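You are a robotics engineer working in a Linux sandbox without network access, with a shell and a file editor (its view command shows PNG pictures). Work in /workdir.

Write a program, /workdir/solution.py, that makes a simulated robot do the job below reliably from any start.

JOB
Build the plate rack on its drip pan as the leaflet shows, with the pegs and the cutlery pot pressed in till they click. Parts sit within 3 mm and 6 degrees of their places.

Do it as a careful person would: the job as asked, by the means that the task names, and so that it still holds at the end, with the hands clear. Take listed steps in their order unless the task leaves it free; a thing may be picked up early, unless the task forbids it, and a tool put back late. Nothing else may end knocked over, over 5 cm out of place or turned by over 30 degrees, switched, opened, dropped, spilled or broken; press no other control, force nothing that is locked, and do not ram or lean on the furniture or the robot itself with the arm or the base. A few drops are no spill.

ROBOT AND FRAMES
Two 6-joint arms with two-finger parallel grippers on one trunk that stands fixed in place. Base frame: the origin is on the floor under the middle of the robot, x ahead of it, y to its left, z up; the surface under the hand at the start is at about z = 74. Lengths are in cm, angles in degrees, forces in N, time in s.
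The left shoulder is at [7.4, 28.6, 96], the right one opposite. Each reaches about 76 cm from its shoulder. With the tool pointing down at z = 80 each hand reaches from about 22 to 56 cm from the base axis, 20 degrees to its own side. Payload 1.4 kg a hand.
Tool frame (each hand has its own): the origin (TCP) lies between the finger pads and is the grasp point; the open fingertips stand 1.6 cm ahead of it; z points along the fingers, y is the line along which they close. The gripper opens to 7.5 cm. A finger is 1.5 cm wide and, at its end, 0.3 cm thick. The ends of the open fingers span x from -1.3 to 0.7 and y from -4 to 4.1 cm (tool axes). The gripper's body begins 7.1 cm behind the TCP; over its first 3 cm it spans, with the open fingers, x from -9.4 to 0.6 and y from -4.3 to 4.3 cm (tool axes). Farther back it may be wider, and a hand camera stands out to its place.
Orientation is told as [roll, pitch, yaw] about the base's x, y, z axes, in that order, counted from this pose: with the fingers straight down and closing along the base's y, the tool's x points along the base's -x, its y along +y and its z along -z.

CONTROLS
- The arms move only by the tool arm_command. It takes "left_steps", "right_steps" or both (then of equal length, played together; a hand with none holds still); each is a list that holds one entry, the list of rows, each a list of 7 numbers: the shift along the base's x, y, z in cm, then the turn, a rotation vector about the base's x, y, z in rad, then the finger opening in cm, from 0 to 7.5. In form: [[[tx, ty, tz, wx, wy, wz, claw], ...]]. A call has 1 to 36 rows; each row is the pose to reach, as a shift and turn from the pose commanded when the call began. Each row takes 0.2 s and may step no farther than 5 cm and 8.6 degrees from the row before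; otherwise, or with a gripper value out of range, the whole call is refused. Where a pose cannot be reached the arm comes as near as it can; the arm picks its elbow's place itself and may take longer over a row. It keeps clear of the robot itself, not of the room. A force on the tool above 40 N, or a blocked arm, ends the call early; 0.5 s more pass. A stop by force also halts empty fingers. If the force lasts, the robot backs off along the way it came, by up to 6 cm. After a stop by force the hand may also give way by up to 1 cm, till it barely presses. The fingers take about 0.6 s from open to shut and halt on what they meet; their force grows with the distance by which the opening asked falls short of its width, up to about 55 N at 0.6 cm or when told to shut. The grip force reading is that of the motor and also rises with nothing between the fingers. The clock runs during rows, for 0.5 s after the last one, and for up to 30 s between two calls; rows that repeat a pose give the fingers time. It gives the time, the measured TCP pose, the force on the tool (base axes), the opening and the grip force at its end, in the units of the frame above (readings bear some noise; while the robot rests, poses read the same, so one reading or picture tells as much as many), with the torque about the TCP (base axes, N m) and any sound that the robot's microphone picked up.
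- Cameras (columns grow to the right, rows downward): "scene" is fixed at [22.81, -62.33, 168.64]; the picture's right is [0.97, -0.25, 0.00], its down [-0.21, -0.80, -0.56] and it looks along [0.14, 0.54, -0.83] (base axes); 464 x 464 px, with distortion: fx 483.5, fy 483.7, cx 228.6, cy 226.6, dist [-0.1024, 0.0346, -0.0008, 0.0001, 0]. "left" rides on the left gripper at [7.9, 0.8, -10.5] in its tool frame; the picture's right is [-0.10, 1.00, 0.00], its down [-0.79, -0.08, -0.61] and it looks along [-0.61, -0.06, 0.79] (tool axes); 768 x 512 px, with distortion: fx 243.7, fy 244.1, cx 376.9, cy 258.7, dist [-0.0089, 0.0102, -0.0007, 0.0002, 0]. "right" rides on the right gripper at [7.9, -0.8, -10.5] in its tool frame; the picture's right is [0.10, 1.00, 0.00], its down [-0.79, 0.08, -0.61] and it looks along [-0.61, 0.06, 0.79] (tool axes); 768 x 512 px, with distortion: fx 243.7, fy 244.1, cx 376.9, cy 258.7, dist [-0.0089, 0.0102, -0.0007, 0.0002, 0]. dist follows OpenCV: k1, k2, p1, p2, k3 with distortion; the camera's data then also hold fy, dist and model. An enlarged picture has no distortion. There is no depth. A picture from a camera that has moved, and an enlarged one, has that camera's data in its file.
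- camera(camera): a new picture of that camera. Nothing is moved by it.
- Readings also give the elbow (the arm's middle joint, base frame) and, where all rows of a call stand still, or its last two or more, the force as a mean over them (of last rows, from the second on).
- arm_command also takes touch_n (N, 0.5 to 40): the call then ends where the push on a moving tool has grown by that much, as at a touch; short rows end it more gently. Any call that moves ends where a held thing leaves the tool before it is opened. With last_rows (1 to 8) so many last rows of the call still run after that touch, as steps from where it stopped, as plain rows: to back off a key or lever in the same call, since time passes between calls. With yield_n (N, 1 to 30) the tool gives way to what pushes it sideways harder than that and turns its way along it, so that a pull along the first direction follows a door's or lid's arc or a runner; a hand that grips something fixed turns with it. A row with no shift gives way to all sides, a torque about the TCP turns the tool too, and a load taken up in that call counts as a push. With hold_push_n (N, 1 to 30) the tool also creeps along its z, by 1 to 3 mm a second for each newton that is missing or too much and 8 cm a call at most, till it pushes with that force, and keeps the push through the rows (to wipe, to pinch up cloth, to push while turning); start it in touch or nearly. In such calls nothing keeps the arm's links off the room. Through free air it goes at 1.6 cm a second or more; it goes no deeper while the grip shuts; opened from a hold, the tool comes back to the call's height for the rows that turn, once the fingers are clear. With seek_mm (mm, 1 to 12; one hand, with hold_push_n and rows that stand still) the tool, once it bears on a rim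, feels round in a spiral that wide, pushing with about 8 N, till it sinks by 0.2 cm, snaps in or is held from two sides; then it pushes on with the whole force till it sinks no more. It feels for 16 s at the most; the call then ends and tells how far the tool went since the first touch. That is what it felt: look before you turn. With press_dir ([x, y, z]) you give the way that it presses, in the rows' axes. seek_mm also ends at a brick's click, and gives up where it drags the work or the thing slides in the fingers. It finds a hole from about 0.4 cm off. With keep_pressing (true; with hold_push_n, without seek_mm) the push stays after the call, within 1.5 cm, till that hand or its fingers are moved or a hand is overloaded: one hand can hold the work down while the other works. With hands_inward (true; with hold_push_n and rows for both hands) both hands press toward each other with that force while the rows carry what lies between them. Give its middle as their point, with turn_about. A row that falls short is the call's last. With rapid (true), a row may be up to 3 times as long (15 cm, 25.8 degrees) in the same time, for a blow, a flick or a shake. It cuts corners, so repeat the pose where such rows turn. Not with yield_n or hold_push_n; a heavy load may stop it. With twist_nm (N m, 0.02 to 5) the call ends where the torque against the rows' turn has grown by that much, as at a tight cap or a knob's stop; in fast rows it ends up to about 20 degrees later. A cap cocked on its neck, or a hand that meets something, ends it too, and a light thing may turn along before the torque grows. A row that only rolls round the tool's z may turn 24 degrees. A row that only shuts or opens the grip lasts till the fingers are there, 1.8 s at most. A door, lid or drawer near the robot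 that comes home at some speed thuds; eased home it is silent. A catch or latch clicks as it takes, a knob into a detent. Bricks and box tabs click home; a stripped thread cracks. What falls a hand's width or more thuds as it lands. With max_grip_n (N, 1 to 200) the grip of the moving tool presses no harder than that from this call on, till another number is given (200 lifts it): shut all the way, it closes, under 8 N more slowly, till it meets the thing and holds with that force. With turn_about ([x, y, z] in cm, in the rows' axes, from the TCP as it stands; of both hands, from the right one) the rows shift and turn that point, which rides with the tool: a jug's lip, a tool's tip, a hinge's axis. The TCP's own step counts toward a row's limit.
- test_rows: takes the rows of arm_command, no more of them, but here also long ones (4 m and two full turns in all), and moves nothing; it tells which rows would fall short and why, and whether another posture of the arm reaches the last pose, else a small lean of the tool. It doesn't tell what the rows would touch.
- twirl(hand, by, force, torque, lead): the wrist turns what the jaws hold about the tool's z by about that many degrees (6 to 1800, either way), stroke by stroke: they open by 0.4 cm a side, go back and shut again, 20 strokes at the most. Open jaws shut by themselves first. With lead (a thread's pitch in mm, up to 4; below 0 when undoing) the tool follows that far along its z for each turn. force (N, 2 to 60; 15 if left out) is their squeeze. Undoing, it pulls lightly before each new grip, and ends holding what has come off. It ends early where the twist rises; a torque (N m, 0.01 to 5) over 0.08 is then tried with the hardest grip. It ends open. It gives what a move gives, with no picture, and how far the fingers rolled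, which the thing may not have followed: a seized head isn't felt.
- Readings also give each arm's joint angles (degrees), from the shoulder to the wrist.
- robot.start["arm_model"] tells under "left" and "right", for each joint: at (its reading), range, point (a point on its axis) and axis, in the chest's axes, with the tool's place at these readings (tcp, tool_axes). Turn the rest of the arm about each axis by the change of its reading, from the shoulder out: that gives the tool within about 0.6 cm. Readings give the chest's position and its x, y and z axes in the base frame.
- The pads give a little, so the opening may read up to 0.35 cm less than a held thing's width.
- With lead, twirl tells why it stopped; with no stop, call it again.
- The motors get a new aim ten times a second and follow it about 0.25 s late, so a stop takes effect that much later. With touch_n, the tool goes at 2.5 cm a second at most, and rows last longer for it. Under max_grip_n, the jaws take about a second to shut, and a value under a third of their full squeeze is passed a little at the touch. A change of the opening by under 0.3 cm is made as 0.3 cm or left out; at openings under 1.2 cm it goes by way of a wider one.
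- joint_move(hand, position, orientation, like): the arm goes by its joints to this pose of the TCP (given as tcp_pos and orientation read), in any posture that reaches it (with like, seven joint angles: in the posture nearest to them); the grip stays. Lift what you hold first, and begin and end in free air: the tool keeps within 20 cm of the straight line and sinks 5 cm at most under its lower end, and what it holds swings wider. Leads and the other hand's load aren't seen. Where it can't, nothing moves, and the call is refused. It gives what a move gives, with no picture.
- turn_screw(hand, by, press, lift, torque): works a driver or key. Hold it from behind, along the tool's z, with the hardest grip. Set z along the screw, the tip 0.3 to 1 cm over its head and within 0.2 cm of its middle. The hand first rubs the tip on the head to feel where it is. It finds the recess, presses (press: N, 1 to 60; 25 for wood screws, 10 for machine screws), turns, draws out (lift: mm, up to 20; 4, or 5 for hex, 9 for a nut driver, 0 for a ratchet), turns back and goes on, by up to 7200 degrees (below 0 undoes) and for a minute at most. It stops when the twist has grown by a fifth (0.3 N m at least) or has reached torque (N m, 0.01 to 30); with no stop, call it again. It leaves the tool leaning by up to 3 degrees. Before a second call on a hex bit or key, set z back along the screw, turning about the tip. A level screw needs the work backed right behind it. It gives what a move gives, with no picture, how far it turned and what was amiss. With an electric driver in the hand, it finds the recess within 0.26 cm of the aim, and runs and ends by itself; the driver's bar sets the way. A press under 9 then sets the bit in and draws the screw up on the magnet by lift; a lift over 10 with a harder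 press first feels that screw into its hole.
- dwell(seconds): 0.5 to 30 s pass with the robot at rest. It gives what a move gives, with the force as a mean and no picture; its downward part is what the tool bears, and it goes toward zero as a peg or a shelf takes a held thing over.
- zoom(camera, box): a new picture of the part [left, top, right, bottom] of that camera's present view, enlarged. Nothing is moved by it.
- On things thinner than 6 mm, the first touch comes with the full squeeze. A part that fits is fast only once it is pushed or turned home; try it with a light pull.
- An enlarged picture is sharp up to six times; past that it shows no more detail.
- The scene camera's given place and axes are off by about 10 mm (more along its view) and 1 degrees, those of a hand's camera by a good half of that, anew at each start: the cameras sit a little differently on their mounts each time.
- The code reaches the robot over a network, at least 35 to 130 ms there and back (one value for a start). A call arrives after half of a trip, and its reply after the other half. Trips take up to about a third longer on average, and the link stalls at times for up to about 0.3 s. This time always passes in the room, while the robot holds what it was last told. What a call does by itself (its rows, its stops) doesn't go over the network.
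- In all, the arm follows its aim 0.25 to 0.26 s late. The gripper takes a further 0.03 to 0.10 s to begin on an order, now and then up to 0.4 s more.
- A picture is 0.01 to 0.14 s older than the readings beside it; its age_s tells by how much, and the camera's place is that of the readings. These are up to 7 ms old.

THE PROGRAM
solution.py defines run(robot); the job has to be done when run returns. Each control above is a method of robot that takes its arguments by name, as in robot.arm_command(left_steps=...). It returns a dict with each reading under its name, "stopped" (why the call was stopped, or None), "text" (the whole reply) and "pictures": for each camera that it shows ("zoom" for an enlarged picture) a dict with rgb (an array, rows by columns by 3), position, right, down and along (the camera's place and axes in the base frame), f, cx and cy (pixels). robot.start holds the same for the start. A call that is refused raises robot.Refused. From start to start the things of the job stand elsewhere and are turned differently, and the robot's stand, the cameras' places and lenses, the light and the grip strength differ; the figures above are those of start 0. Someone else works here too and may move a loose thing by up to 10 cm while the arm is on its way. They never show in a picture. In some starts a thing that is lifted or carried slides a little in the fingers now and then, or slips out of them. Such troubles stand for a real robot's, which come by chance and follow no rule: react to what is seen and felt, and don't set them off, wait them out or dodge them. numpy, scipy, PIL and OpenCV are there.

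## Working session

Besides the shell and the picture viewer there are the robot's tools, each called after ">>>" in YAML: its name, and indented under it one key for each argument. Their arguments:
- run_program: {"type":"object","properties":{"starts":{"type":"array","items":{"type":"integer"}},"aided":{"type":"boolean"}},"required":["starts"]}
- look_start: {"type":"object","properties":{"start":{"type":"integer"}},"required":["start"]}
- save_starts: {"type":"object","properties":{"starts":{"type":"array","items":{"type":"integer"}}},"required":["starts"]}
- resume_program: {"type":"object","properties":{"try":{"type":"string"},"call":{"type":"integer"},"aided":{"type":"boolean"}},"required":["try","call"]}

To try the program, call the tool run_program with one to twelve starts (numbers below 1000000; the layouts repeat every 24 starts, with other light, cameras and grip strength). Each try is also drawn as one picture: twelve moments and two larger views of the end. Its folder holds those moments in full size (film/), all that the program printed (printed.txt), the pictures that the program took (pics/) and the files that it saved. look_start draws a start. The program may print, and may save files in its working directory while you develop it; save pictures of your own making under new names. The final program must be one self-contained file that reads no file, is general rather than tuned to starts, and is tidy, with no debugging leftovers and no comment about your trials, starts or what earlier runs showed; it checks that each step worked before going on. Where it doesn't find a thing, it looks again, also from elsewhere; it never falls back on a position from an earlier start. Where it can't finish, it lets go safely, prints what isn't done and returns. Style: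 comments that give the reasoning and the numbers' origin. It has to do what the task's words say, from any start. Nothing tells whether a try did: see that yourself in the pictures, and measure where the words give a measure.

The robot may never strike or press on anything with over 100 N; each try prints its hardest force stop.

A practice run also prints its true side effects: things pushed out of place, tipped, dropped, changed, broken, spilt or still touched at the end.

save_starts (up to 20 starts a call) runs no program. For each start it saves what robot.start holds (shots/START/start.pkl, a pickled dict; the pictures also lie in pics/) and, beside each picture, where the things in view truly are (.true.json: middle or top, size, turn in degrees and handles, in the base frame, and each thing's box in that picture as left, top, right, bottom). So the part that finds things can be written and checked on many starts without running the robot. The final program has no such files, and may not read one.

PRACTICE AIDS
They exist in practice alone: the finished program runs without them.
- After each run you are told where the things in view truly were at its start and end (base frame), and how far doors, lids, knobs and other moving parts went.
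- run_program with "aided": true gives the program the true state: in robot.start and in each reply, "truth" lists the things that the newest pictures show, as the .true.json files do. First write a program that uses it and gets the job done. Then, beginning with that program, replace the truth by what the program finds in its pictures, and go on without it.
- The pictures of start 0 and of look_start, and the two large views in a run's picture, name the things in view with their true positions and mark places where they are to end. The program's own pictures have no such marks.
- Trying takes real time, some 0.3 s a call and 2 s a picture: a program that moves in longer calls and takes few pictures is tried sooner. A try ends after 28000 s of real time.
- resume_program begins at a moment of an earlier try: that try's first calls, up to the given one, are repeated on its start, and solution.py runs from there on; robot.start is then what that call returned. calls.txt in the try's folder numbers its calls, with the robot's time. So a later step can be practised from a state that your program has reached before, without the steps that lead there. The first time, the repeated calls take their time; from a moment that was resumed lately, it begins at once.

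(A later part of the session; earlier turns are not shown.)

```bash
cd /workdir; cat src/f_arm.py src/g_plan.py
```

```text
# ---------------------------------------------------------------------------------------------
# One arm: its errors, its moves and its camera
# ---------------------------------------------------------------------------------------------

# The true pose differs from the read one by: joint offsets; a wobble of the joints that changes
# as they move; sag under weight; a step of the arm's base; and a step of the camera's mount.
# The priors are the task's figures, shared out as fits to pictures of the kit share them out.
OFFSETS, WOBBLE, SAG, BASE, MOUNT = slice(0, 6), slice(6, 12), slice(12, 19), slice(19, 25), slice(25, 31)
WOBBLE_SPREAD = np.radians([0.12, 0.1, 0.1, 0.15, 0.15, 0.15])
PLAY = math.radians(0.14)  # the first joint's wobble is its backlash, this much to either side
ARM_PRIOR = block_diag(np.diag(np.radians([0.8, 0.8, 0.8, 1.8, 2.2, 2.8]) ** 2), np.diag(WOBBLE_SPREAD ** 2),
                       np.diag(np.radians([0.1, 0.15, 0.4, 0.8, 0.2, 0.2, 0.2]) ** 2),
                       spread(0.5, (0.8, 1.0, 0)), spread(0.6, 0.6))
FULL_OPEN = 7.5
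# The joints are springs: N m per rad that they trail their aim, from the readings under a push.
STIFFNESS = np.degrees([2.0, 6.2, 7.0, 0.23, 0.18, 0.1])
# Parts of the camera's picture to enlarge: all that the gripper leaves free, and the work at the fingertips.
WIDE, CLOSE = [84, 0, 684, 400], [168, 0, 600, 288]
AFAR, AFAR_RAY = [276, 132, 492, 276], (0, -0.22, 1)  # the other hand's work, and that part's middle in the camera's axes


class Failed(Exception):
    """A step did not work out; the job looks again and tries anew."""


class Unreachable(Failed):
    """A move was not made, or not all of it, but nothing was touched."""


class Missing(Failed):
    def __init__(self, things):
        super().__init__("the " + " and the ".join(thing.kind for thing in things) + " did not show where expected")
        self.things = things


class Arm:
    def __init__(self, robot, side, world):
        self.robot, self.side, self.world = robot, side, world
        self.linkage = Linkage(robot.start["arm_model"][side], np.array(robot.start["chest position"]))
        self.errors, self.slot, self.q = np.zeros(len(ARM_PRIOR)), None, np.zeros(6)
        self.load = np.zeros(6)  # N m on the joints from what the hand pushes on
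        world.enter(self, ARM_PRIOR)
        self.take(robot.start)
        self.given_mount = inv(self.read) @ camera_pose(robot.start["pictures"][side])
        self.aim = self.read     # what the present command would read in free air, on average
        self.opening, self.clicks = FULL_OPEN, 0
        self.tried = []          # tool poses that were tried for the part in hand and have not served

    # -- From readings to true poses and back

    def sag_slopes(self, q):
        """Joint turns per sag number: four joints flex with their load, three lie on one side of their play."""
        torque = (self.linkage.weight_torques(q) + self.load)[..., None] * np.eye(6)
        return np.concatenate([torque[..., 1:5], np.tanh(torque[..., 3:] / 0.1)], -1)

    def joint_errors(self, q):
        return self.errors[OFFSETS] + self.errors[WOBBLE] + self.sag_slopes(q) @ self.errors[SAG]

    def amend(self, step):
        self.errors = self.errors + step
        self.stance = nudged(pose(self.linkage.base), self.errors[BASE]) @ pose(-self.linkage.base)
        self.true_q = self.q + self.joint_errors(self.q)
        self.tool = self.stance @ self.linkage.chain(self.true_q)[0]

    @property
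    def mount(self):
        return nudged(self.given_mount, self.errors[MOUNT])

    @property
    def eye(self):
        return self.tool @ self.mount

    @property
    def pose(self):
        return self.tool

    @property
    def shape(self):
        return Balls(hand_balls(self.width))

    def tool_slopes(self):
        jacobian, out = self.linkage.jacobian(self.true_q), np.zeros((6, len(self.errors)))
        out[:, OFFSETS] = out[:, WOBBLE] = jacobian
        out[:, SAG], out[:, BASE] = jacobian @ self.sag_slopes(self.q), carried(self.tool[:3, 3] - self.linkage.base)
        return out

    def mount_slopes(self):
        out = np.zeros((6, len(self.errors)))
        out[:, MOUNT] = in_axes(self.tool)
        return out

    def joints_for(self, tools):
        """The joint readings at which the tool truly has these poses."""
        q = self.linkage.joints(inv(self.stance) @ tools)
        return q - self.joint_errors(q - self.errors[OFFSETS])

    def tools_at(self, q):
        return self.stance @ self.linkage.chain(q + self.joint_errors(q))[0]

    def rewobble(self, keep, fresh, mean):
        slot, step = self.slot[WOBBLE], np.zeros(len(self.errors))
        self.world.remap(slot, self.world.wide(slot, keep * np.eye(6)), np.diag(fresh ** 2))
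        step[WOBBLE] = mean - self.errors[WOBBLE]
        self.amend(step)

    def unsettle(self, keep, size=1.0):
        """Part of the wobble is drawn anew, `size` times as wide as in free air."""
        self.rewobble(keep, math.sqrt(1 - keep ** 2) * size * WOBBLE_SPREAD, keep * self.errors[WOBBLE])

    def take(self, reply):
        orientation = Rotation.from_euler("xyz", reply[self.side + "_orientation"], degrees=True).as_matrix()
        self.read = pose(reply[self.side + "_tcp_pos"], orientation @ FINGERS_DOWN)
        self.width = reply[self.side + "_grip_width"]
        self.force = np.array(reply.get(self.side + "_mean force") or reply[self.side + "_ft_force"], float)
        turned, self.q = self.linkage.joints(self.read) - self.q, self.linkage.joints(self.read)
        # The wobble is mostly new after the joints have turned by 20 degrees.
        keep = np.full(6, 0.93 * math.exp(-norm(turned) / 0.35))
        fresh, mean = np.sqrt(1 - keep ** 2) * WOBBLE_SPREAD, keep * self.errors[WOBBLE]
        # No weight loads the first joint, so in a slow turn its link stays put till the motor has crossed the play.
        left = self.errors[WOBBLE][0] - turned[0]
        keep[0], fresh[0], mean[0] = (0, WOBBLE_SPREAD[0], 0) if abs(turned[0]) > 12 * PLAY else (
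            0.95 if abs(left) < PLAY else 0.3, 0.3 * PLAY, np.clip(left, -PLAY, PLAY))
        self.rewobble(keep, fresh, mean)

    # -- Moves

    def send(self, steps, opening=None, free=True):
        """Play steps from the commanded pose. Each move lands about 0.6 mm off by chance and keeps about
        half of the last one's miss, so a reading in free air counts for 0.6 in what the aim is taken to be."""
        self.opening = float(np.clip(self.opening if opening is None else opening, 0, FULL_OPEN))
        rows = [[*map(float, step), self.opening] for step in steps]
        reply = self.robot.arm_command(**{self.side + "_steps": [rows]})
        self.take(reply)
        miss, balked = gap(self.read, nudged(self.aim, steps[-1])), "out of reach" in reply["text"]
        self.aim = nudged(nudged(self.aim, steps[-1]), miss * (1 if reply["stopped"] or balked else 0.6 * free))
        self.clicks += any("heard" in line and ("snap" in line or "click" in line) for line in reply["text"].splitlines())
        if reply["stopped"]:
            self.load = np.zeros(6)  # the robot has backed off
            raise Failed(f"the {self.side} arm stopped: {reply['stopped']}")
        if balked and norm(miss[:3]) > 0.5:
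            raise Unreachable(f"the {self.side} arm fell short")

    def follow(self, legs, pace=3.5):
        """Go along legs of joint readings at up to `pace` cm a row. The arm lags a quarter of a
        second and would cut corners, so each leg starts and ends slowly."""
        poses = []
        for leg in [np.r_[[self.linkage.joints(self.aim)], legs[0][1:]], *legs[1:]]:
            tools = self.linkage.chain(leg)[0]
            steps = np.array([gap(b, a) for a, b in zip(tools, tools[1:])])
            run = np.r_[0, np.cumsum(np.maximum(norm(steps[:, :3]) / pace, norm(steps[:, 3:]) / 0.125))]
            speeds = np.minimum(1, np.arange(1, math.ceil(run[-1]) + 3) * 0.4)
            at = np.cumsum(np.minimum(speeds, speeds[::-1]))
            poses.extend(self.linkage.chain(np.array([np.interp(at * run[-1] / at[-1], run, q) for q in leg.T]).T)[0])
        start = self.aim
        for first in range(0, len(poses), 36):
            self.send([gap(tool, start) for tool in poses[first:first + 36]], free=first + 36 >= len(poses))
            start = poses[first:first + 36][-1]

    def line(self, tool, pace=2.0):
        """Move the tool straight toward a true pose, as far as the joints allow. Tells whether they allow all of it."""
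        step = gap(tool, self.tool)
        leg = self.joints_for(np.array([nudged(self.tool, step * part) for part in np.linspace(0, 1, 12)]))
        slack = self.linkage.slack(leg)
        count = np.cumprod(slack >= min(0.5, slack[0])).sum()
        if count > 1:
            self.follow([leg[:count]], pace)
        return count == len(leg)

    def steer(self, tool, free=True):
        """A short, slow step to a true pose, and a rest. The first joint's motor takes up its play where the
        link has to turn, and else waits in the middle of it. The aim allows for the springs' giving way to the load."""
        q = self.joints_for(tool)
        q[0] += self.errors[WOBBLE][0] + np.clip(3 * (q[0] - self.q[0]), -PLAY, PLAY)
        step = gap(self.linkage.chain(q - self.load / STIFFNESS)[0], self.aim)
        count = min(35, 2 + int(max(norm(step[:3]) / 0.5, norm(step[3:]) / 0.05)))
        self.send([step * part for part in [*np.linspace(0, 1, count + 1)[1:], 1]], free=free)

    def settle(self, tool, within):
        """Bring the tool's point to within so many cm of its place, or as near as two steps get."""
        for _ in range(2):
            if norm(gap(tool, self.tool)[:3]) > within:
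                self.steer(tool)

    def push(self, tool, force, through):
        """Hold the tool at its true pose against an upward force on the line through a point."""
        before, self.load = self.load, self.linkage.push_torques(self.q, force, through)
        try:
            self.steer(tool, free=False)
        except Unreachable:  # the aim did not get there, so the springs are at least as taut as before
            self.load, self.aim = before, self.linkage.chain(self.q - before / STIFFNESS)[0]
            raise

    def grip(self, opening):
        self.send([np.zeros(6)], opening, free=False)

    # -- The camera

    def picture(self, box):
        view = View(next(iter(self.robot.zoom(camera=self.side, box=box)["pictures"].values())), self.eye)
        view.arm, view.q = self, self.q
        return view


# ---------------------------------------------------------------------------------------------
# Keeping clear
# ---------------------------------------------------------------------------------------------

FAR = 4.0         # cm of clearance beyond which more makes no difference
LINK = 4.0        # radius of the wrist's motors and the forearm
CRUISE = 8.0      # cm over the table: above anything that may lie there unnoticed


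def link_points(linkage, tools):
    """For each tool pose, points in the wrist's motors and the forearm."""
    _, joint, axis = linkage.chain(linkage.joints(tools))
    return np.stack([joint[:, 4] + 7 * axis[:, 4], joint[:, 3], 0.8 * joint[:, 3] + 0.2 * joint[:, 2]], 1)


def arm_solid(arm, tool, opening):
    """An arm as something for the other one to keep clear of, with the pose of that solid."""
    links = apply(inv(tool), link_points(arm.linkage, tool[None])[0])
    return Balls(np.r_[hand_balls(opening), np.c_[links, [LINK] * len(links)]]), tool


def riding(tools, balls):
    """The middles of balls that ride with the tool, for each tool pose."""
    return balls[:, :3] @ np.swapaxes(tools[..., :3, :3], -1, -2) + tools[..., None, :3, 3]


class Room:
    """A snapshot of what there is to run into: the table, and solids with their poses."""

    def __init__(self, solids):
        self.solids = [(solid, inv(frame)) for solid, frame in solids]

    def distance(self, points):
        flat = points.reshape(-1, 3)
        out = flat[:, 2] - TABLE_Z
        for solid, back in self.solids:
            local = apply(back, flat)
            near = np.flatnonzero(((local > solid.low - FAR - LINK) & (local < solid.high + FAR + LINK)).all(1))
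            out[near] = np.minimum(out[near], solid.distance(local[near]))
        return out.reshape(points.shape[:-1])

    def clearance(self, arm, tools, balls):
        """For each tool pose: how near the balls or the arm's links come to anything."""
        links = self.distance(link_points(arm.linkage, tools)).min(1) - LINK
        return np.minimum(np.minimum(FAR, links), (self.distance(riding(tools, balls)) - balls[:, 3]).min(1))

    def route(self, arm, goal, balls):
        """Legs of joint readings from where the arm is to the goal: the shortest way, over a few
        poses above and inward of both ends, that gains clearance and height as it leaves the ends."""
        def heights(tools):
            return (riding(tools, balls)[..., 2] - balls[:, 3]).min(1) - TABLE_Z

        ends = np.array([arm.tool, goal])
        vias = [ends]
        for end in [*ends, nudged(arm.tool, gap(goal, arm.tool) / 2)]:
            inward = unit((arm.linkage.base - end[:3, 3]) * [1, 1, 0])
            vias.append([pose(up * UP + back * inward) @ end for up in (2, 4, 8, 13, 19) for back in (0, 3, 7, 14)])
        vias.append([tool_pose(arm.linkage.base + yawed(way) @ [32, 0, 6], way, 25) for way in (-50, -25, 0, 25, 50)])
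        tools = np.concatenate(vias)
        q, free = arm.joints_for(tools), self.clearance(arm, tools, balls)
        usable = (arm.linkage.slack(q) > 2) & (free > min(2.0, free[:2].min()) - 0.15)
        usable[:2] = True
        q, tools = q[usable], tools[usable]
        cost = cdist(tools[:, :3, 3], tools[:, :3, 3]) + 12 * cdist(q, q) + 6
        checked = {}
        while True:
            lengths, before = dijkstra(cost, indices=0, return_predecessors=True)
            hops, node = [], 1
            while node:
                hops, node = [(before[node], node)] + hops, before[node]
            for a, b in hops:
                if (a, b) not in checked:
                    leg = np.linspace(q[a], q[b], int(cost[a, b] / 1.5))
                    along = arm.tools_at(leg)
                    away, clear = cdist(along[:, :3, 3], ends[:, :3, 3]), self.clearance(arm, along, balls)
                    lack = max((np.minimum(2.0, (free[:2] + 0.25 * away).min(1)) - clear).max(),
                               0.2 * (np.minimum(CRUISE, (heights(ends) + 0.5 * away).min(1)) - heights(along)).max())
                    checked[a, b] = leg, clear.min() > min(0.5, free[:2].min() - 0.3)
                    # A way that lacks some of the margin is a last resort, and one that touches is none.
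                    if lack > 0.15 or not checked[a, b][1]:
                        cost[a, b] += 300 * lack + (0 if checked[a, b][1] else 1e5)
                        break
            else:
                if not all(checked[hop][1] for hop in hops):
                    raise Unreachable(f"the {arm.side} arm finds no free way")
                return [checked[hop][0] for hop in hops]
```

```bash
cd /workdir; cat src/c_shapes.py src/d_view.py
```

```text
# ---------------------------------------------------------------------------------------------
# The kit. Sizes (cm) are measured on enlarged hand-camera pictures. A part's frame has z up as
# the part sits in the rack, x along its length, and its origin in the face that it rests on.
# ---------------------------------------------------------------------------------------------

TABLE_Z = 74.0
BOARD = np.array([25.9, 31.9, 0.8])      # the board that the pegs stand on
PAN_HALF, PAN_RIM, PAN_FLOOR, PAN_CORNER = np.array([15.77, 11.08]), 1.37, 0.4, 1.6
LUG_HEIGHT = 0.55                        # three lugs in each corner take a foot's end: middles, half sizes
LUGS = [((10.46, 7.55), (0.15, 1.0)), ((13.54, 7.55), (0.15, 1.0)), ((12.0, 9.82), (1.0, 0.15))]
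FOOT = np.array([18.95, 2.37, 2.2])
PIN_X, PIN_RADIUS, PIN_HEIGHT = (-6.8, 0.0, 6.8), 0.4, 1.5
RAIL = np.array([28.0, 2.8, 1.78])
PIN_HOLE_X, PEG_HOLE_X, HOLE_RADIUS, POT_HOLE_RADIUS = 12.0, (-7.5, -2.5, 2.5, 7.5), 0.48, 0.8
PEG_RADIUS, CAP_RADIUS, CAP_HEIGHT, TENON_RADIUS, TENON = 0.65, 0.83, 1.1, 0.4, 1.2
CHAMFER = 0.15                           # on the ends of pins and tenons
PEG_HEIGHT = {"long peg": 10.5, "short peg": 6.4}
POT_RADIUS, POT_HEIGHT, POT_WALL, STUB_RADIUS = 2.9, 8.4, 0.2, 0.73
COLLAR_RADIUS, COLLAR_TOP = 0.99, 2.12
RING_AT, RING_RADIUS, RING_TOP = (0.0, -10.0), 2.3, 2.2
STAND_SLOTS = ([("long peg", (x, y)) for y in (12.5, 6.25) for x in (-9, -3, 3, 9)]
               + [("short peg", (x, 0)) for x in (-9, -3, 3)])


def stroke(points, outward, shade=0, mark=0, spacing=0.4):
    """Outline rows along a run of points: point, tangent, outward direction, shade and mark.

    shade is +1 where the inside is darker, -1 where it is lighter and 0 where that is open.
    mark is 1 on the features that tell a part from its neighbours and from shadows."""
    points = np.asarray(points, float)
    run = np.r_[0, np.cumsum(norm(np.diff(points, axis=0)))]
    count = max(2, round(run[-1] / spacing))
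    at = (np.arange(count) + 0.5) * run[-1] / count
    piece = np.searchsorted(run, at) - 1
    tangent = unit(np.diff(points, axis=0))[piece]
    outward = np.cross(tangent, UP) if outward is None else np.tile(outward, (count, 1))
    return np.c_[points[piece] + tangent * (at - run[piece])[:, None], tangent, outward, np.tile([shade, mark], (count, 1))]


def circle(x, y, z, radius, shade=0, mark=1):
    angle = np.linspace(0, math.tau, max(14, int(radius * 16)), endpoint=False)
    outward = np.c_[np.cos(angle), np.sin(angle), 0 * angle]
    return np.c_[[x, y, z] + radius * outward, np.cross(UP, outward), outward, np.tile([shade, mark], (len(angle), 1))]


def moved_rows(frame, rows):
    return np.c_[apply(frame, rows[:, :3]), rows[:, 3:6] @ frame[:3, :3].T, rows[:, 6:9] @ frame[:3, :3].T, rows[:, 9:]]


class Shape:
    """Boxes (middle, size), upright rods (x, y, bottom, top, radius) and lines that show on them.
    Plain boxes, and all above the ceiling, are in the way but give no outline."""

    def __init__(self, boxes=(), rods=(), lines=(), plain=(), ceiling=np.inf):
        self.boxes, self.rods, self.lines, self.plain = list(boxes), list(rods), list(lines), list(plain)
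        self.ceiling = ceiling
        solids = [(*middle, *np.divide(size, 2), 0) for middle, size in self.boxes + self.plain]
        solids += [(x, y, (low + high) / 2, r, r, (high - low) / 2, 1) for x, y, low, high, r in self.rods]
        solids = np.reshape(solids, (-1, 7))
        self.middles, self.halves, self.round = solids[:, :3], solids[:, 3:6], solids[:, 6] > 0
        self.low, self.high = (self.middles - self.halves).min(0), (self.middles + self.halves).max(0)

    def bearing(self, other, x, y, z, ceiling=np.inf):
        """This shape with another one, made of rods and lines, standing on it."""
        rods = [np.add(rod, (x, y, z, z, 0)) for rod in other.rods]
        lines = [moved_rows(pose((x, y, z)), rows) for rows in other.lines]
        return Shape(self.boxes, self.rods + rods, self.lines + lines, self.plain, ceiling)

    def outline(self, eye):
        """The rows of all edges that face the eye."""
        rows = list(self.lines)
        for middle, half in zip(self.middles[:len(self.boxes)], self.halves):
            for axis, a, b in ((0, 1, 2), (1, 2, 0), (2, 0, 1)):
                for sa, sb in itertools.product((-1, 1), repeat=2):
                    if half[axis] > 0.5 and (sa * (eye - middle)[a] > half[a] or sb * (eye - middle)[b] > half[b]):
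                        corner, run = np.zeros(3), np.zeros(3)
                        corner[[a, b]], run[axis] = (sa, sb), half[axis] - 0.1
                        rows.append(stroke([middle + corner * half - run, middle + corner * half + run], corner))
        for x, y, low, high, radius in self.rods:
            toward = math.atan2(eye[1] - y, eye[0] - x)
            aside = math.acos(radius / max(radius, math.hypot(eye[0] - x, eye[1] - y)))
            for angle in (toward - aside, toward + aside) if high - low > 0.5 else ():
                outward = np.array([math.cos(angle), math.sin(angle), 0])
                ends = [[x, y, low + 0.15], [x, y, high - 0.15]] + radius * outward
                rows.append(stroke(ends, outward, mark=high - low < 2, spacing=min(0.4, (high - low) / 6)))
        rows = np.vstack(rows)
        return rows[rows[:, 2] < self.ceiling]

    def hides(self, points, eye, shrink=0.06):
        """Which of the points lie behind one of the solids, shrunk a little, as seen from the eye."""
        start, ray, half = points[:, None] - self.middles, (eye - points)[:, None] + 1e-9, self.halves - shrink
        near, far = (-half - start) / ray, (half - start) / ray
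        enter, leave = np.minimum(near, far).max(-1), np.maximum(near, far).min(-1)
        closest = -(start * ray)[..., :2].sum(-1) / (ray ** 2)[..., :2].sum(-1)
        closest = np.clip(closest, np.maximum(enter, 0), leave)
        through = ~self.round | (norm((start + closest[..., None] * ray)[..., :2]) < half[:, 0])
        return ((enter < leave) & (leave > 0) & (enter < 1) & through).any(1)

    def distance(self, points):
        off = np.abs(points[:, None] - self.middles)
        off[:, self.round, :2] = norm(off[:, self.round, :2])[..., None] * [1, 0]
        off -= self.halves
        return (norm(np.maximum(off, 0)) + np.minimum(off.max(-1), 0)).min(-1)

    def balls(self):
        """Rows of x, y, z and radius along each solid's longest axis, as thick as the solid."""
        rows = []
        for middle, half in zip(self.middles, self.halves):
            radius = np.sort(half)[1]
            run = np.eye(3)[half.argmax()] * (half.max() - 0.6 * radius)
            count = int(2 * half.max() / max(radius, 0.6)) + 1 if half.min() > 0.2 else 0
            rows.append(np.linspace((*(middle - run), radius), (*(middle + run), radius), count))
        return np.vstack(rows)


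class Balls:
    """A solid made of balls, given as rows of x, y, z and radius."""

    def __init__(self, rows):
        self.middles, self.radii = rows[:, :3], rows[:, 3]
        self.low, self.high = self.middles.min(0), self.middles.max(0)

    def hides(self, points, eye):
        """Which of the points lie behind a ball, widened by 3.5 mm to close the gaps between the balls."""
        ray = unit(eye - points)
        along = (self.middles @ ray.T).T - (points * ray).sum(1, keepdims=True)
        return ((along > 0) & (cdist(points, self.middles, "sqeuclidean") - along ** 2 < (self.radii + 0.35) ** 2)).any(1)

    def distance(self, points):
        return (cdist(points, self.middles) - self.radii).min(1)


def block(size):
    return (0, 0, size[2] / 2), size


def on_side(size, side):
    """The pose of a bar that has rolled onto one side, in the frame of one that lies flat there."""
    return pose(size[1] / 2 * UP, turn([side * math.pi / 2, 0, 0])) @ pose(-size[2] / 2 * UP)


def pan_shape():
    angle = np.linspace(0, math.tau, 32, endpoint=False) + math.pi / 32
    way = np.c_[np.cos(angle), np.sin(angle)]
    rim = np.c_[(PAN_HALF - PAN_CORNER) * np.sign(way) + PAN_CORNER * way, np.full(32, PAN_RIM)]
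    walls = [block([*2 * PAN_HALF, PAN_FLOOR])]
    for sign in (-1, 1):
        walls.append(((sign * (PAN_HALF[0] - 0.3), 0, 0.65), (0.5, 2 * PAN_HALF[1] - 1, 1.3)))
        walls.append(((0, sign * (PAN_HALF[1] - 0.3), 0.65), (2 * PAN_HALF[0] - 1, 0.5, 1.3)))
    ring = np.array([(1, 1), (-1, 1), (-1, -1), (1, -1), (1, 1)])
    lugs = [stroke(np.c_[corner * middle + ring * half, [PAN_FLOOR + LUG_HEIGHT] * 5], None, shade=-1, spacing=0.5)
            for corner in ring[:4] for middle, half in LUGS]
    return Shape(lines=[stroke(np.r_[rim, rim[:1]], None, shade=-1, mark=1), *lugs], plain=walls)


def rail_shape(last_radius):
    holes = [(x, HOLE_RADIUS) for x in (-PIN_HOLE_X, PIN_HOLE_X) + PEG_HOLE_X[:3]] + [(PEG_HOLE_X[3], last_radius)]
    return Shape([block(RAIL)], lines=[circle(x, 0, RAIL[2], radius, shade=1) for x, radius in holes])


def peg_shape(height, cap):
    rods = [(0, 0, -TENON, 0, TENON_RADIUS), (0, 0, 0, height - cap, PEG_RADIUS)]
    lines = [circle(0, 0, -TENON + CHAMFER, TENON_RADIUS), circle(0, 0, 0, PEG_RADIUS)]
    if cap:
        rods.append((0, 0, height - cap, height, CAP_RADIUS))
        lines.append(circle(0, 0, height - cap, CAP_RADIUS))
    return Shape(rods=rods, lines=lines + [circle(0, 0, height, CAP_RADIUS if cap else PEG_RADIUS)])


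def pot_shape():
    bevel = 0.33
    return Shape(rods=[(0, 0, -TENON, 0, STUB_RADIUS), (0, 0, 0, bevel, POT_RADIUS - POT_WALL), (0, 0, bevel, POT_HEIGHT, POT_RADIUS)],
                 lines=[circle(0, 0, -TENON + 0.08, STUB_RADIUS), circle(0, 0, 0, STUB_RADIUS),
                        circle(0, 0, 0, POT_RADIUS - POT_WALL, mark=0), circle(0, 0, bevel, POT_RADIUS, mark=0),
                        circle(0, 0, POT_HEIGHT, POT_RADIUS, mark=0), circle(0, 0, POT_HEIGHT, POT_RADIUS - POT_WALL, shade=1)])


def stand_shape(slots):
    """The peg board with its collars, the pot's ring, and pegs in the given slots."""
    shape = Shape([block(BOARD)],
                  [(x, y, BOARD[2], COLLAR_TOP, COLLAR_RADIUS) for _, (x, y) in STAND_SLOTS]
                  + [(*RING_AT, BOARD[2], RING_TOP, RING_RADIUS)],
                  [circle(x, y, z, radius, shade) for _, (x, y) in STAND_SLOTS for z, radius, shade in (
                      (BOARD[2], COLLAR_RADIUS, 1), (COLLAR_TOP, COLLAR_RADIUS, 0), (COLLAR_TOP, HOLE_RADIUS, 1))]
                  + [circle(*RING_AT, RING_TOP, RING_RADIUS)])
    for kind, (x, y) in slots:
        shape = shape.bearing(SHAPES[kind], x, y, COLLAR_TOP)
    return shape


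SHAPES = {
    "pan": pan_shape(),
    "foot": Shape([block(FOOT)], [(x, 0, FOOT[2], FOOT[2] + PIN_HEIGHT - CHAMFER, PIN_RADIUS) for x in PIN_X],
                  [circle(x, 0, FOOT[2] + z, PIN_RADIUS) for x in PIN_X for z in (0, PIN_HEIGHT - CHAMFER)]),
    "plain rail": rail_shape(HOLE_RADIUS),
    "green rail": rail_shape(POT_HOLE_RADIUS),
    "long peg": peg_shape(PEG_HEIGHT["long peg"], 0),
    "short peg": peg_shape(PEG_HEIGHT["short peg"], CAP_HEIGHT),
    "pot": pot_shape(),
}
SHAPES["stand"] = stand_shape(STAND_SLOTS)
# The robot's own chest plate with the posts of its arms, in the base frame.
CHEST = Shape(rods=[(6, y, 85, 100, 5.5) for y in (-30, 30)], plain=[((0, 0, 82.5), (32.4, 90, 6.4))])

# A finger's silhouette as the hand camera sees it (tool axes, y from the finger's inner face):
# down the back edge, across the tip and up the outer front edge.
FINGER = np.array([(-3.1, 0, -2.1), (-0.64, 0, 1.21), (0.6, 0, 1.21), (0.6, 0.25, 1.21), (0.6, 0.47, 0),
                   (0.6, 0.75, -1.5), (0.6, 1.59, -3.5)])


def finger_outline(opening):
    sides = [(FINGER + [0, opening / 2, 0]) * [1, sign, 1] for sign in (-1, 1)]
    return np.vstack([stroke(side[part], np.multiply(outward, [1, sign, 1]), shade=1, mark=1, spacing=0.2)
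                      for side, sign in zip(sides, (-1, 1))
                      for part, outward in ((slice(0, 3), (0, -1, 0)), (slice(2, 4), (0, 0, 1)), (slice(3, 7), (0, 1, 0)))])


def hand_balls(opening):
    """The hand as rows of x, y, z and radius in the tool's frame. A finger is a wedge that widens
    toward -x; behind the palm come the motor, the camera's bracket and the camera."""
    finger = np.vstack([
        np.linspace((0.45, 0.15, 1.4, 0.2), (0.2, 0.4, -1.5, 0.4), 5),
        np.linspace((0.0, 0.6, -2.6, 0.6), (-0.6, 1.25, -5.8, 1.25), 3),
        np.linspace((-0.4, 0.15, 1.4, 0.2), (-3.0, 0.4, -1.5, 0.45), 6),
        np.linspace((-4.0, 0.6, -2.8, 0.65), (-8.4, 1.2, -6.0, 1.25), 4),
        [(-1.4, 0.4, -1.4, 0.45), (-2.0, 0.8, -3.4, 0.8), (-3.6, 1.25, -5.6, 1.25)]]) + [0, opening / 2, 0, 0]
    palm = [(x, y, -8.0, 1.35) for x in (-8.4, -5.8, -3.2, -0.7) for y in (-3.2, -1.1, 1.1, 3.2)]
    return np.vstack([finger, finger * [1, -1, 1, 1], palm,
                      np.linspace((-4.4, 0, -11.5, 3.1), (-4.4, 0, -17.5, 3.3), 3),
                      np.linspace((0.0, 0, -11.5, 1.1), (6.0, 0, -11.5, 1.1), 4), [(8.5, 0, -11.3, 2.4)]])


# ---------------------------------------------------------------------------------------------
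# Pictures, and fitting outlines to their edges
# ---------------------------------------------------------------------------------------------

EDGE_BINS = 8          # directions that edges are sorted into
EDGE_WORTH = 40        # the errors along an outline are alike, so it counts as this many points at most
SWELL = 0.04           # cm by which shading and blur may make a whole outline seem wider or narrower
DICE = np.random.default_rng(0)


def camera_pose(picture):
    axes = np.column_stack([picture["right"], picture["down"], picture["along"]])
    return pose(picture["position"], Rotation.from_matrix(axes).as_matrix())


def edge_bins(normals):
    return np.round(np.arctan2(normals[:, 1], normals[:, 0]) * EDGE_BINS / math.pi).astype(int) % EDGE_BINS


class Fit:
    """How a part lies in a picture: the step from where it was expected, that step's covariance and
    chi-square, how well each outline point met an edge (0 to 1), and which of the points are marks."""

    def __init__(self, step, cov, surprise, met, marked):
        self.step, self.cov, self.surprise, self.met, self.marked = step, cov, surprise, met, marked
        self.support, self.score = met.mean(), met @ (1 + marked)
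        self.marks = met[marked].mean() if marked.sum() > 8 else self.support


class View:
    """An enlarged (hence undistorted) picture and the pose `eye` of the camera that took it."""

    def __init__(self, picture, eye):
        self.rgb, self.eye = np.ascontiguousarray(picture["rgb"], np.uint8), eye
        self.f, self.centre = float(picture["f"]), np.array([picture["cx"], picture["cy"]], float) - 0.33
        self.size = np.array(self.rgb.shape[1::-1])
        # Hue counts more than lightness, because shadows draw edges in lightness alone.
        lab = cv2.cvtColor(self.rgb.astype(np.float32) / 255, cv2.COLOR_RGB2Lab) * np.float32([1, 1.5, 1.5])
        self.lab = cv2.GaussianBlur(lab, (0, 0), 0.9)
        grain = max(0.1, float(np.median(norm(self.lab[::4, 2::4] - self.lab[::4, :-2:4]))) / 2)
        self.faint = 2.5 * grain + 0.3  # the contrast at which an edge counts half
        self.covered = np.zeros(self.rgb.shape[:2], np.uint8)
        self.maps, self.arm, self.q = {}, None, None

    def pixels(self, local):
        """Where points given in the camera's frame show."""
        return self.centre + self.f * local[..., :2] / np.maximum(local[..., 2:], 0.1)

    def project(self, points):
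        return self.pixels(apply(inv(self.eye), points))

    def on_level(self, pixels, z):
        """The points at height z that show at these pixels."""
        flat = (np.asarray(pixels, float) - self.centre) / self.f
        ray = np.concatenate([flat, np.ones_like(flat[..., :1])], -1) @ self.eye[:3, :3].T
        return self.eye[:3, 3] + ray * ((z - self.eye[2, 3]) / np.minimum(ray[..., 2:], -1e-3))

    def cover_gripper(self, mount, opening, margin):
        """Mask the fingers and the palm; mount is the camera's pose in the tool's frame."""
        finger = np.r_[FINGER, [(0.6, 2.7, -6.3), (0.6, 0, -6.3), (-7, 0, -4.3)]] + [0, opening / 2, 0]
        palm = [(0.8, y, z) for y in (-5, 5) for z in (-5.3, -9)]
        self.covered[:] = 0
        for part in (finger, finger * [1, -1, 1], palm):
            corners = apply(inv(mount), part)
            corners = np.concatenate([corners + [dx, dy, 0] for dx in (-margin, margin) for dy in (-margin, margin)])
            cv2.fillConvexPoly(self.covered, cv2.convexHull(self.pixels(corners).astype(np.int32)), 1)

    def shows(self, pixels, margin=3):
        inside = ((pixels >= margin) & (pixels < self.size - 1 - margin)).all(-1)
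        at = np.where(inside[..., None], pixels, 0).astype(int)
        return inside & (self.covered[at[..., 1], at[..., 0]] == 0)

    def sample(self, pixels, image):
        flat = pixels.reshape(len(pixels), -1, 2).astype(np.float32)
        values = cv2.remap(image, flat, None, cv2.INTER_LINEAR, borderMode=cv2.BORDER_REPLICATE)
        return values.reshape(pixels.shape[:-1] + values.shape[2:])

    def lay_out(self, rows, frame):
        """For outline rows of a part at this pose: their pixels, outward normals, pixels per cm,
        and the pixels' shift with a step of the part."""
        seen = inv(self.eye) @ frame
        local = apply(seen, rows[:, :3])
        at, depth = self.pixels(local), np.maximum(local[:, 2:], 0.1)
        normal = unit(self.pixels(local + 0.01 * rows[:, 3:6] @ seen[:3, :3].T) - at)[:, ::-1] * [1, -1]
        outward = self.pixels(local + 0.01 * rows[:, 6:9] @ seen[:3, :3].T) - at
        normal *= np.where((normal * outward).sum(1) < 0, -1, 1)[:, None]
        shift = (self.eye[:3, :2].T - (local[:, :2] / depth)[..., None] * self.eye[:3, 2]) * (self.f / depth)[..., None]
        lever = rows[:, :3] @ frame[:3, :3].T
        return at, normal, self.f / depth[:, 0], np.concatenate([shift, np.cross(lever[:, None], shift)], -1)

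    def edge_maps(self, reach):
        """At half size, for each direction: how good an edge (0 to 255) there is within `reach` pixels."""
        if not self.maps:
            small = cv2.resize(self.lab, None, fx=0.5, fy=0.5, interpolation=cv2.INTER_AREA)
            gx, gy = cv2.Sobel(small, -1, 1, 0, scale=1 / 12), cv2.Sobel(small, -1, 0, 1, scale=1 / 12)
            xx, xy, yy = (gx * gx).sum(2), (gx * gy).sum(2), (gy * gy).sum(2)
            angles = np.arange(EDGE_BINS) * math.pi / EDGE_BINS
            across = np.sqrt(np.abs([c * c * xx + 2 * c * s * xy + s * s * yy
                                     for c, s in zip(np.cos(angles).tolist(), np.sin(angles).tolist())]))
            contrast = np.maximum(0, across - 1.5 * np.roll(across, EDGE_BINS // 2, 0))
            self.maps[0] = np.uint8(255 * contrast / (contrast + self.faint) * (self.covered[::2, ::2] == 0))
        if reach not in self.maps:
            disc = cv2.getStructuringElement(cv2.MORPH_ELLIPSE, (2 * (reach // 3) + 1,) * 2)
            self.maps[reach] = np.array([cv2.GaussianBlur(cv2.dilate(layer, disc), (0, 0), reach / 5)
                                         for layer in self.maps[0]])
        return self.maps[reach]

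    def search(self, rows, frame, prior):
        """The step, drawn from the prior covariance, that lays the outline best on the edges.
        Many are tried on blurred edges, then the best are varied on ever sharper ones."""
        rows = rows[::len(rows) // 160 + 1]
        at, normal, _, shift = self.lay_out(rows, frame)
        stiffness, root = np.einsum("nij,nik->jk", shift, shift) / len(rows), np.linalg.cholesky(prior)
        widths = np.sqrt(np.abs(np.linalg.eigvalsh(root.T @ stiffness @ root)))
        if widths.max() < 1.5:
            return np.zeros(6)
        bins = edge_bins(normal)
        reach = next((r for r in (2, 4, 8) if np.maximum(1, 3 * widths / r).prod() < 3000), 16)
        count = int(min(6000, 100 + 2 * np.maximum(1, 3 * widths / reach).prod()))
        steps, weights = 1.3 * DICE.standard_normal((count, 6)) @ root.T, 1 + rows[:, 10]
        steps[0] = 0
        while True:
            maps = self.edge_maps(reach)
            x, y = ((at[:, k] + steps @ shift[:, k].T + 0.5).clip(0, self.size[k] - 1).astype(int) // 2 for k in (0, 1))
            score = maps[bins, y, x] @ weights / (255 * weights.sum())
            score -= 0.002 * (np.linalg.solve(root, steps.T) ** 2).sum(0)
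            best = steps[np.argsort(-score)[:30]]
            if reach == 1:
                return best[0]
            reach //= 2
            near = np.linalg.cholesky(np.linalg.inv(np.linalg.inv(prior) + stiffness / (0.7 * reach) ** 2))
            steps = np.r_[best, np.repeat(best, 30, 0) + DICE.standard_normal((900, 6)) @ near.T]

    def edges_near(self, at, normal, shade, reach):
        """The offsets along the normals and the strengths (0 to 1) of the three best edges near each point."""
        offsets = np.arange(-reach - 2, reach + 3)
        across = at[:, None] + offsets[:, None] * normal[:, None]
        aside = np.array([-1.2, 0, 1.2])[:, None] * (normal[:, ::-1] * [1, -1])[:, None]
        profile = self.sample(across[:, :, None] + aside[:, None], self.lab).mean(2)
        slope = (profile[:, 2:] - profile[:, :-2]) / 2
        contrast = np.where(shade[:, None] == 0, norm(slope), np.maximum(1e-3, slope[..., 0] * shade[:, None]))
        before, middle, after = contrast[:, :-2], contrast[:, 1:-1], contrast[:, 2:]
        peak = middle / (middle + self.faint) * ((middle > before) & (middle >= after) & self.shows(across[:, 2:-2]))
        exact = offsets[2:-2] + 0.5 * (after - before) / np.maximum(2 * middle - before - after, 1e-6)
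        best = np.argsort(-peak, axis=1)[:, :3]
        peak = np.take_along_axis(peak, best, 1)
        return np.take_along_axis(exact, best, 1) * (peak > 0), peak * (peak > 0.3)

    def fit(self, outline, frame, prior, vague=np.zeros((0, 6))):
        """Fit a part that is expected at `frame`; outline(frame) gives its visible rows. The outline's swell
        and the `vague` steps are further unknowns, so that small faults of the outline don't pass for moves."""
        rows = outline(frame)
        if len(rows) < 15:
            return None
        extra, doubt = np.zeros(1 + len(vague)), np.linalg.inv(block_diag(prior, SWELL ** 2, np.eye(len(vague))))
        step = np.r_[self.search(rows, frame, prior), extra]
        for reach in (6, 3):
            start = np.r_[step[:6], extra]
            rows = outline(nudged(frame, step[:6]))
            if len(rows) < 15:
                return None
            at, normal, scale, shift = self.lay_out(rows, nudged(frame, step[:6]))
            slope = np.einsum("ni,nij->nj", normal, shift)
            slope = np.c_[slope, scale, slope @ vague.T]
            noise = np.hypot(0.5, 0.02 * scale)  # half a pixel, and 0.2 mm for the shapes' bevels
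            offsets, strengths = self.edges_near(at, normal, rows[:, 9], round(reach * np.median(noise)) + 1)
            for blur in np.geomspace(reach / 2, 1, 5):
                miss = (offsets - (slope @ (step - start))[:, None]) / (blur * noise[:, None])
                weight = strengths ** 2 * np.exp(-0.5 * miss ** 2)
                weight *= min(1.0, EDGE_WORTH / len(rows)) / (weight.sum(1, keepdims=True) + 0.05)
                scaled = slope / (blur * noise[:, None])
                cov = np.linalg.inv(doubt + scaled.T @ (scaled * weight.sum(1)[:, None]))
                step = step + cov @ (scaled.T @ (weight * miss).sum(1) - doubt @ step)
        met = (strengths * np.exp(-0.5 * (miss / 1.5) ** 2)).max(1)
        return Fit(step[:6], cov[:6, :6], step[:6] @ doubt[:6, :6] @ step[:6], met, rows[:, 10] > 0)
```

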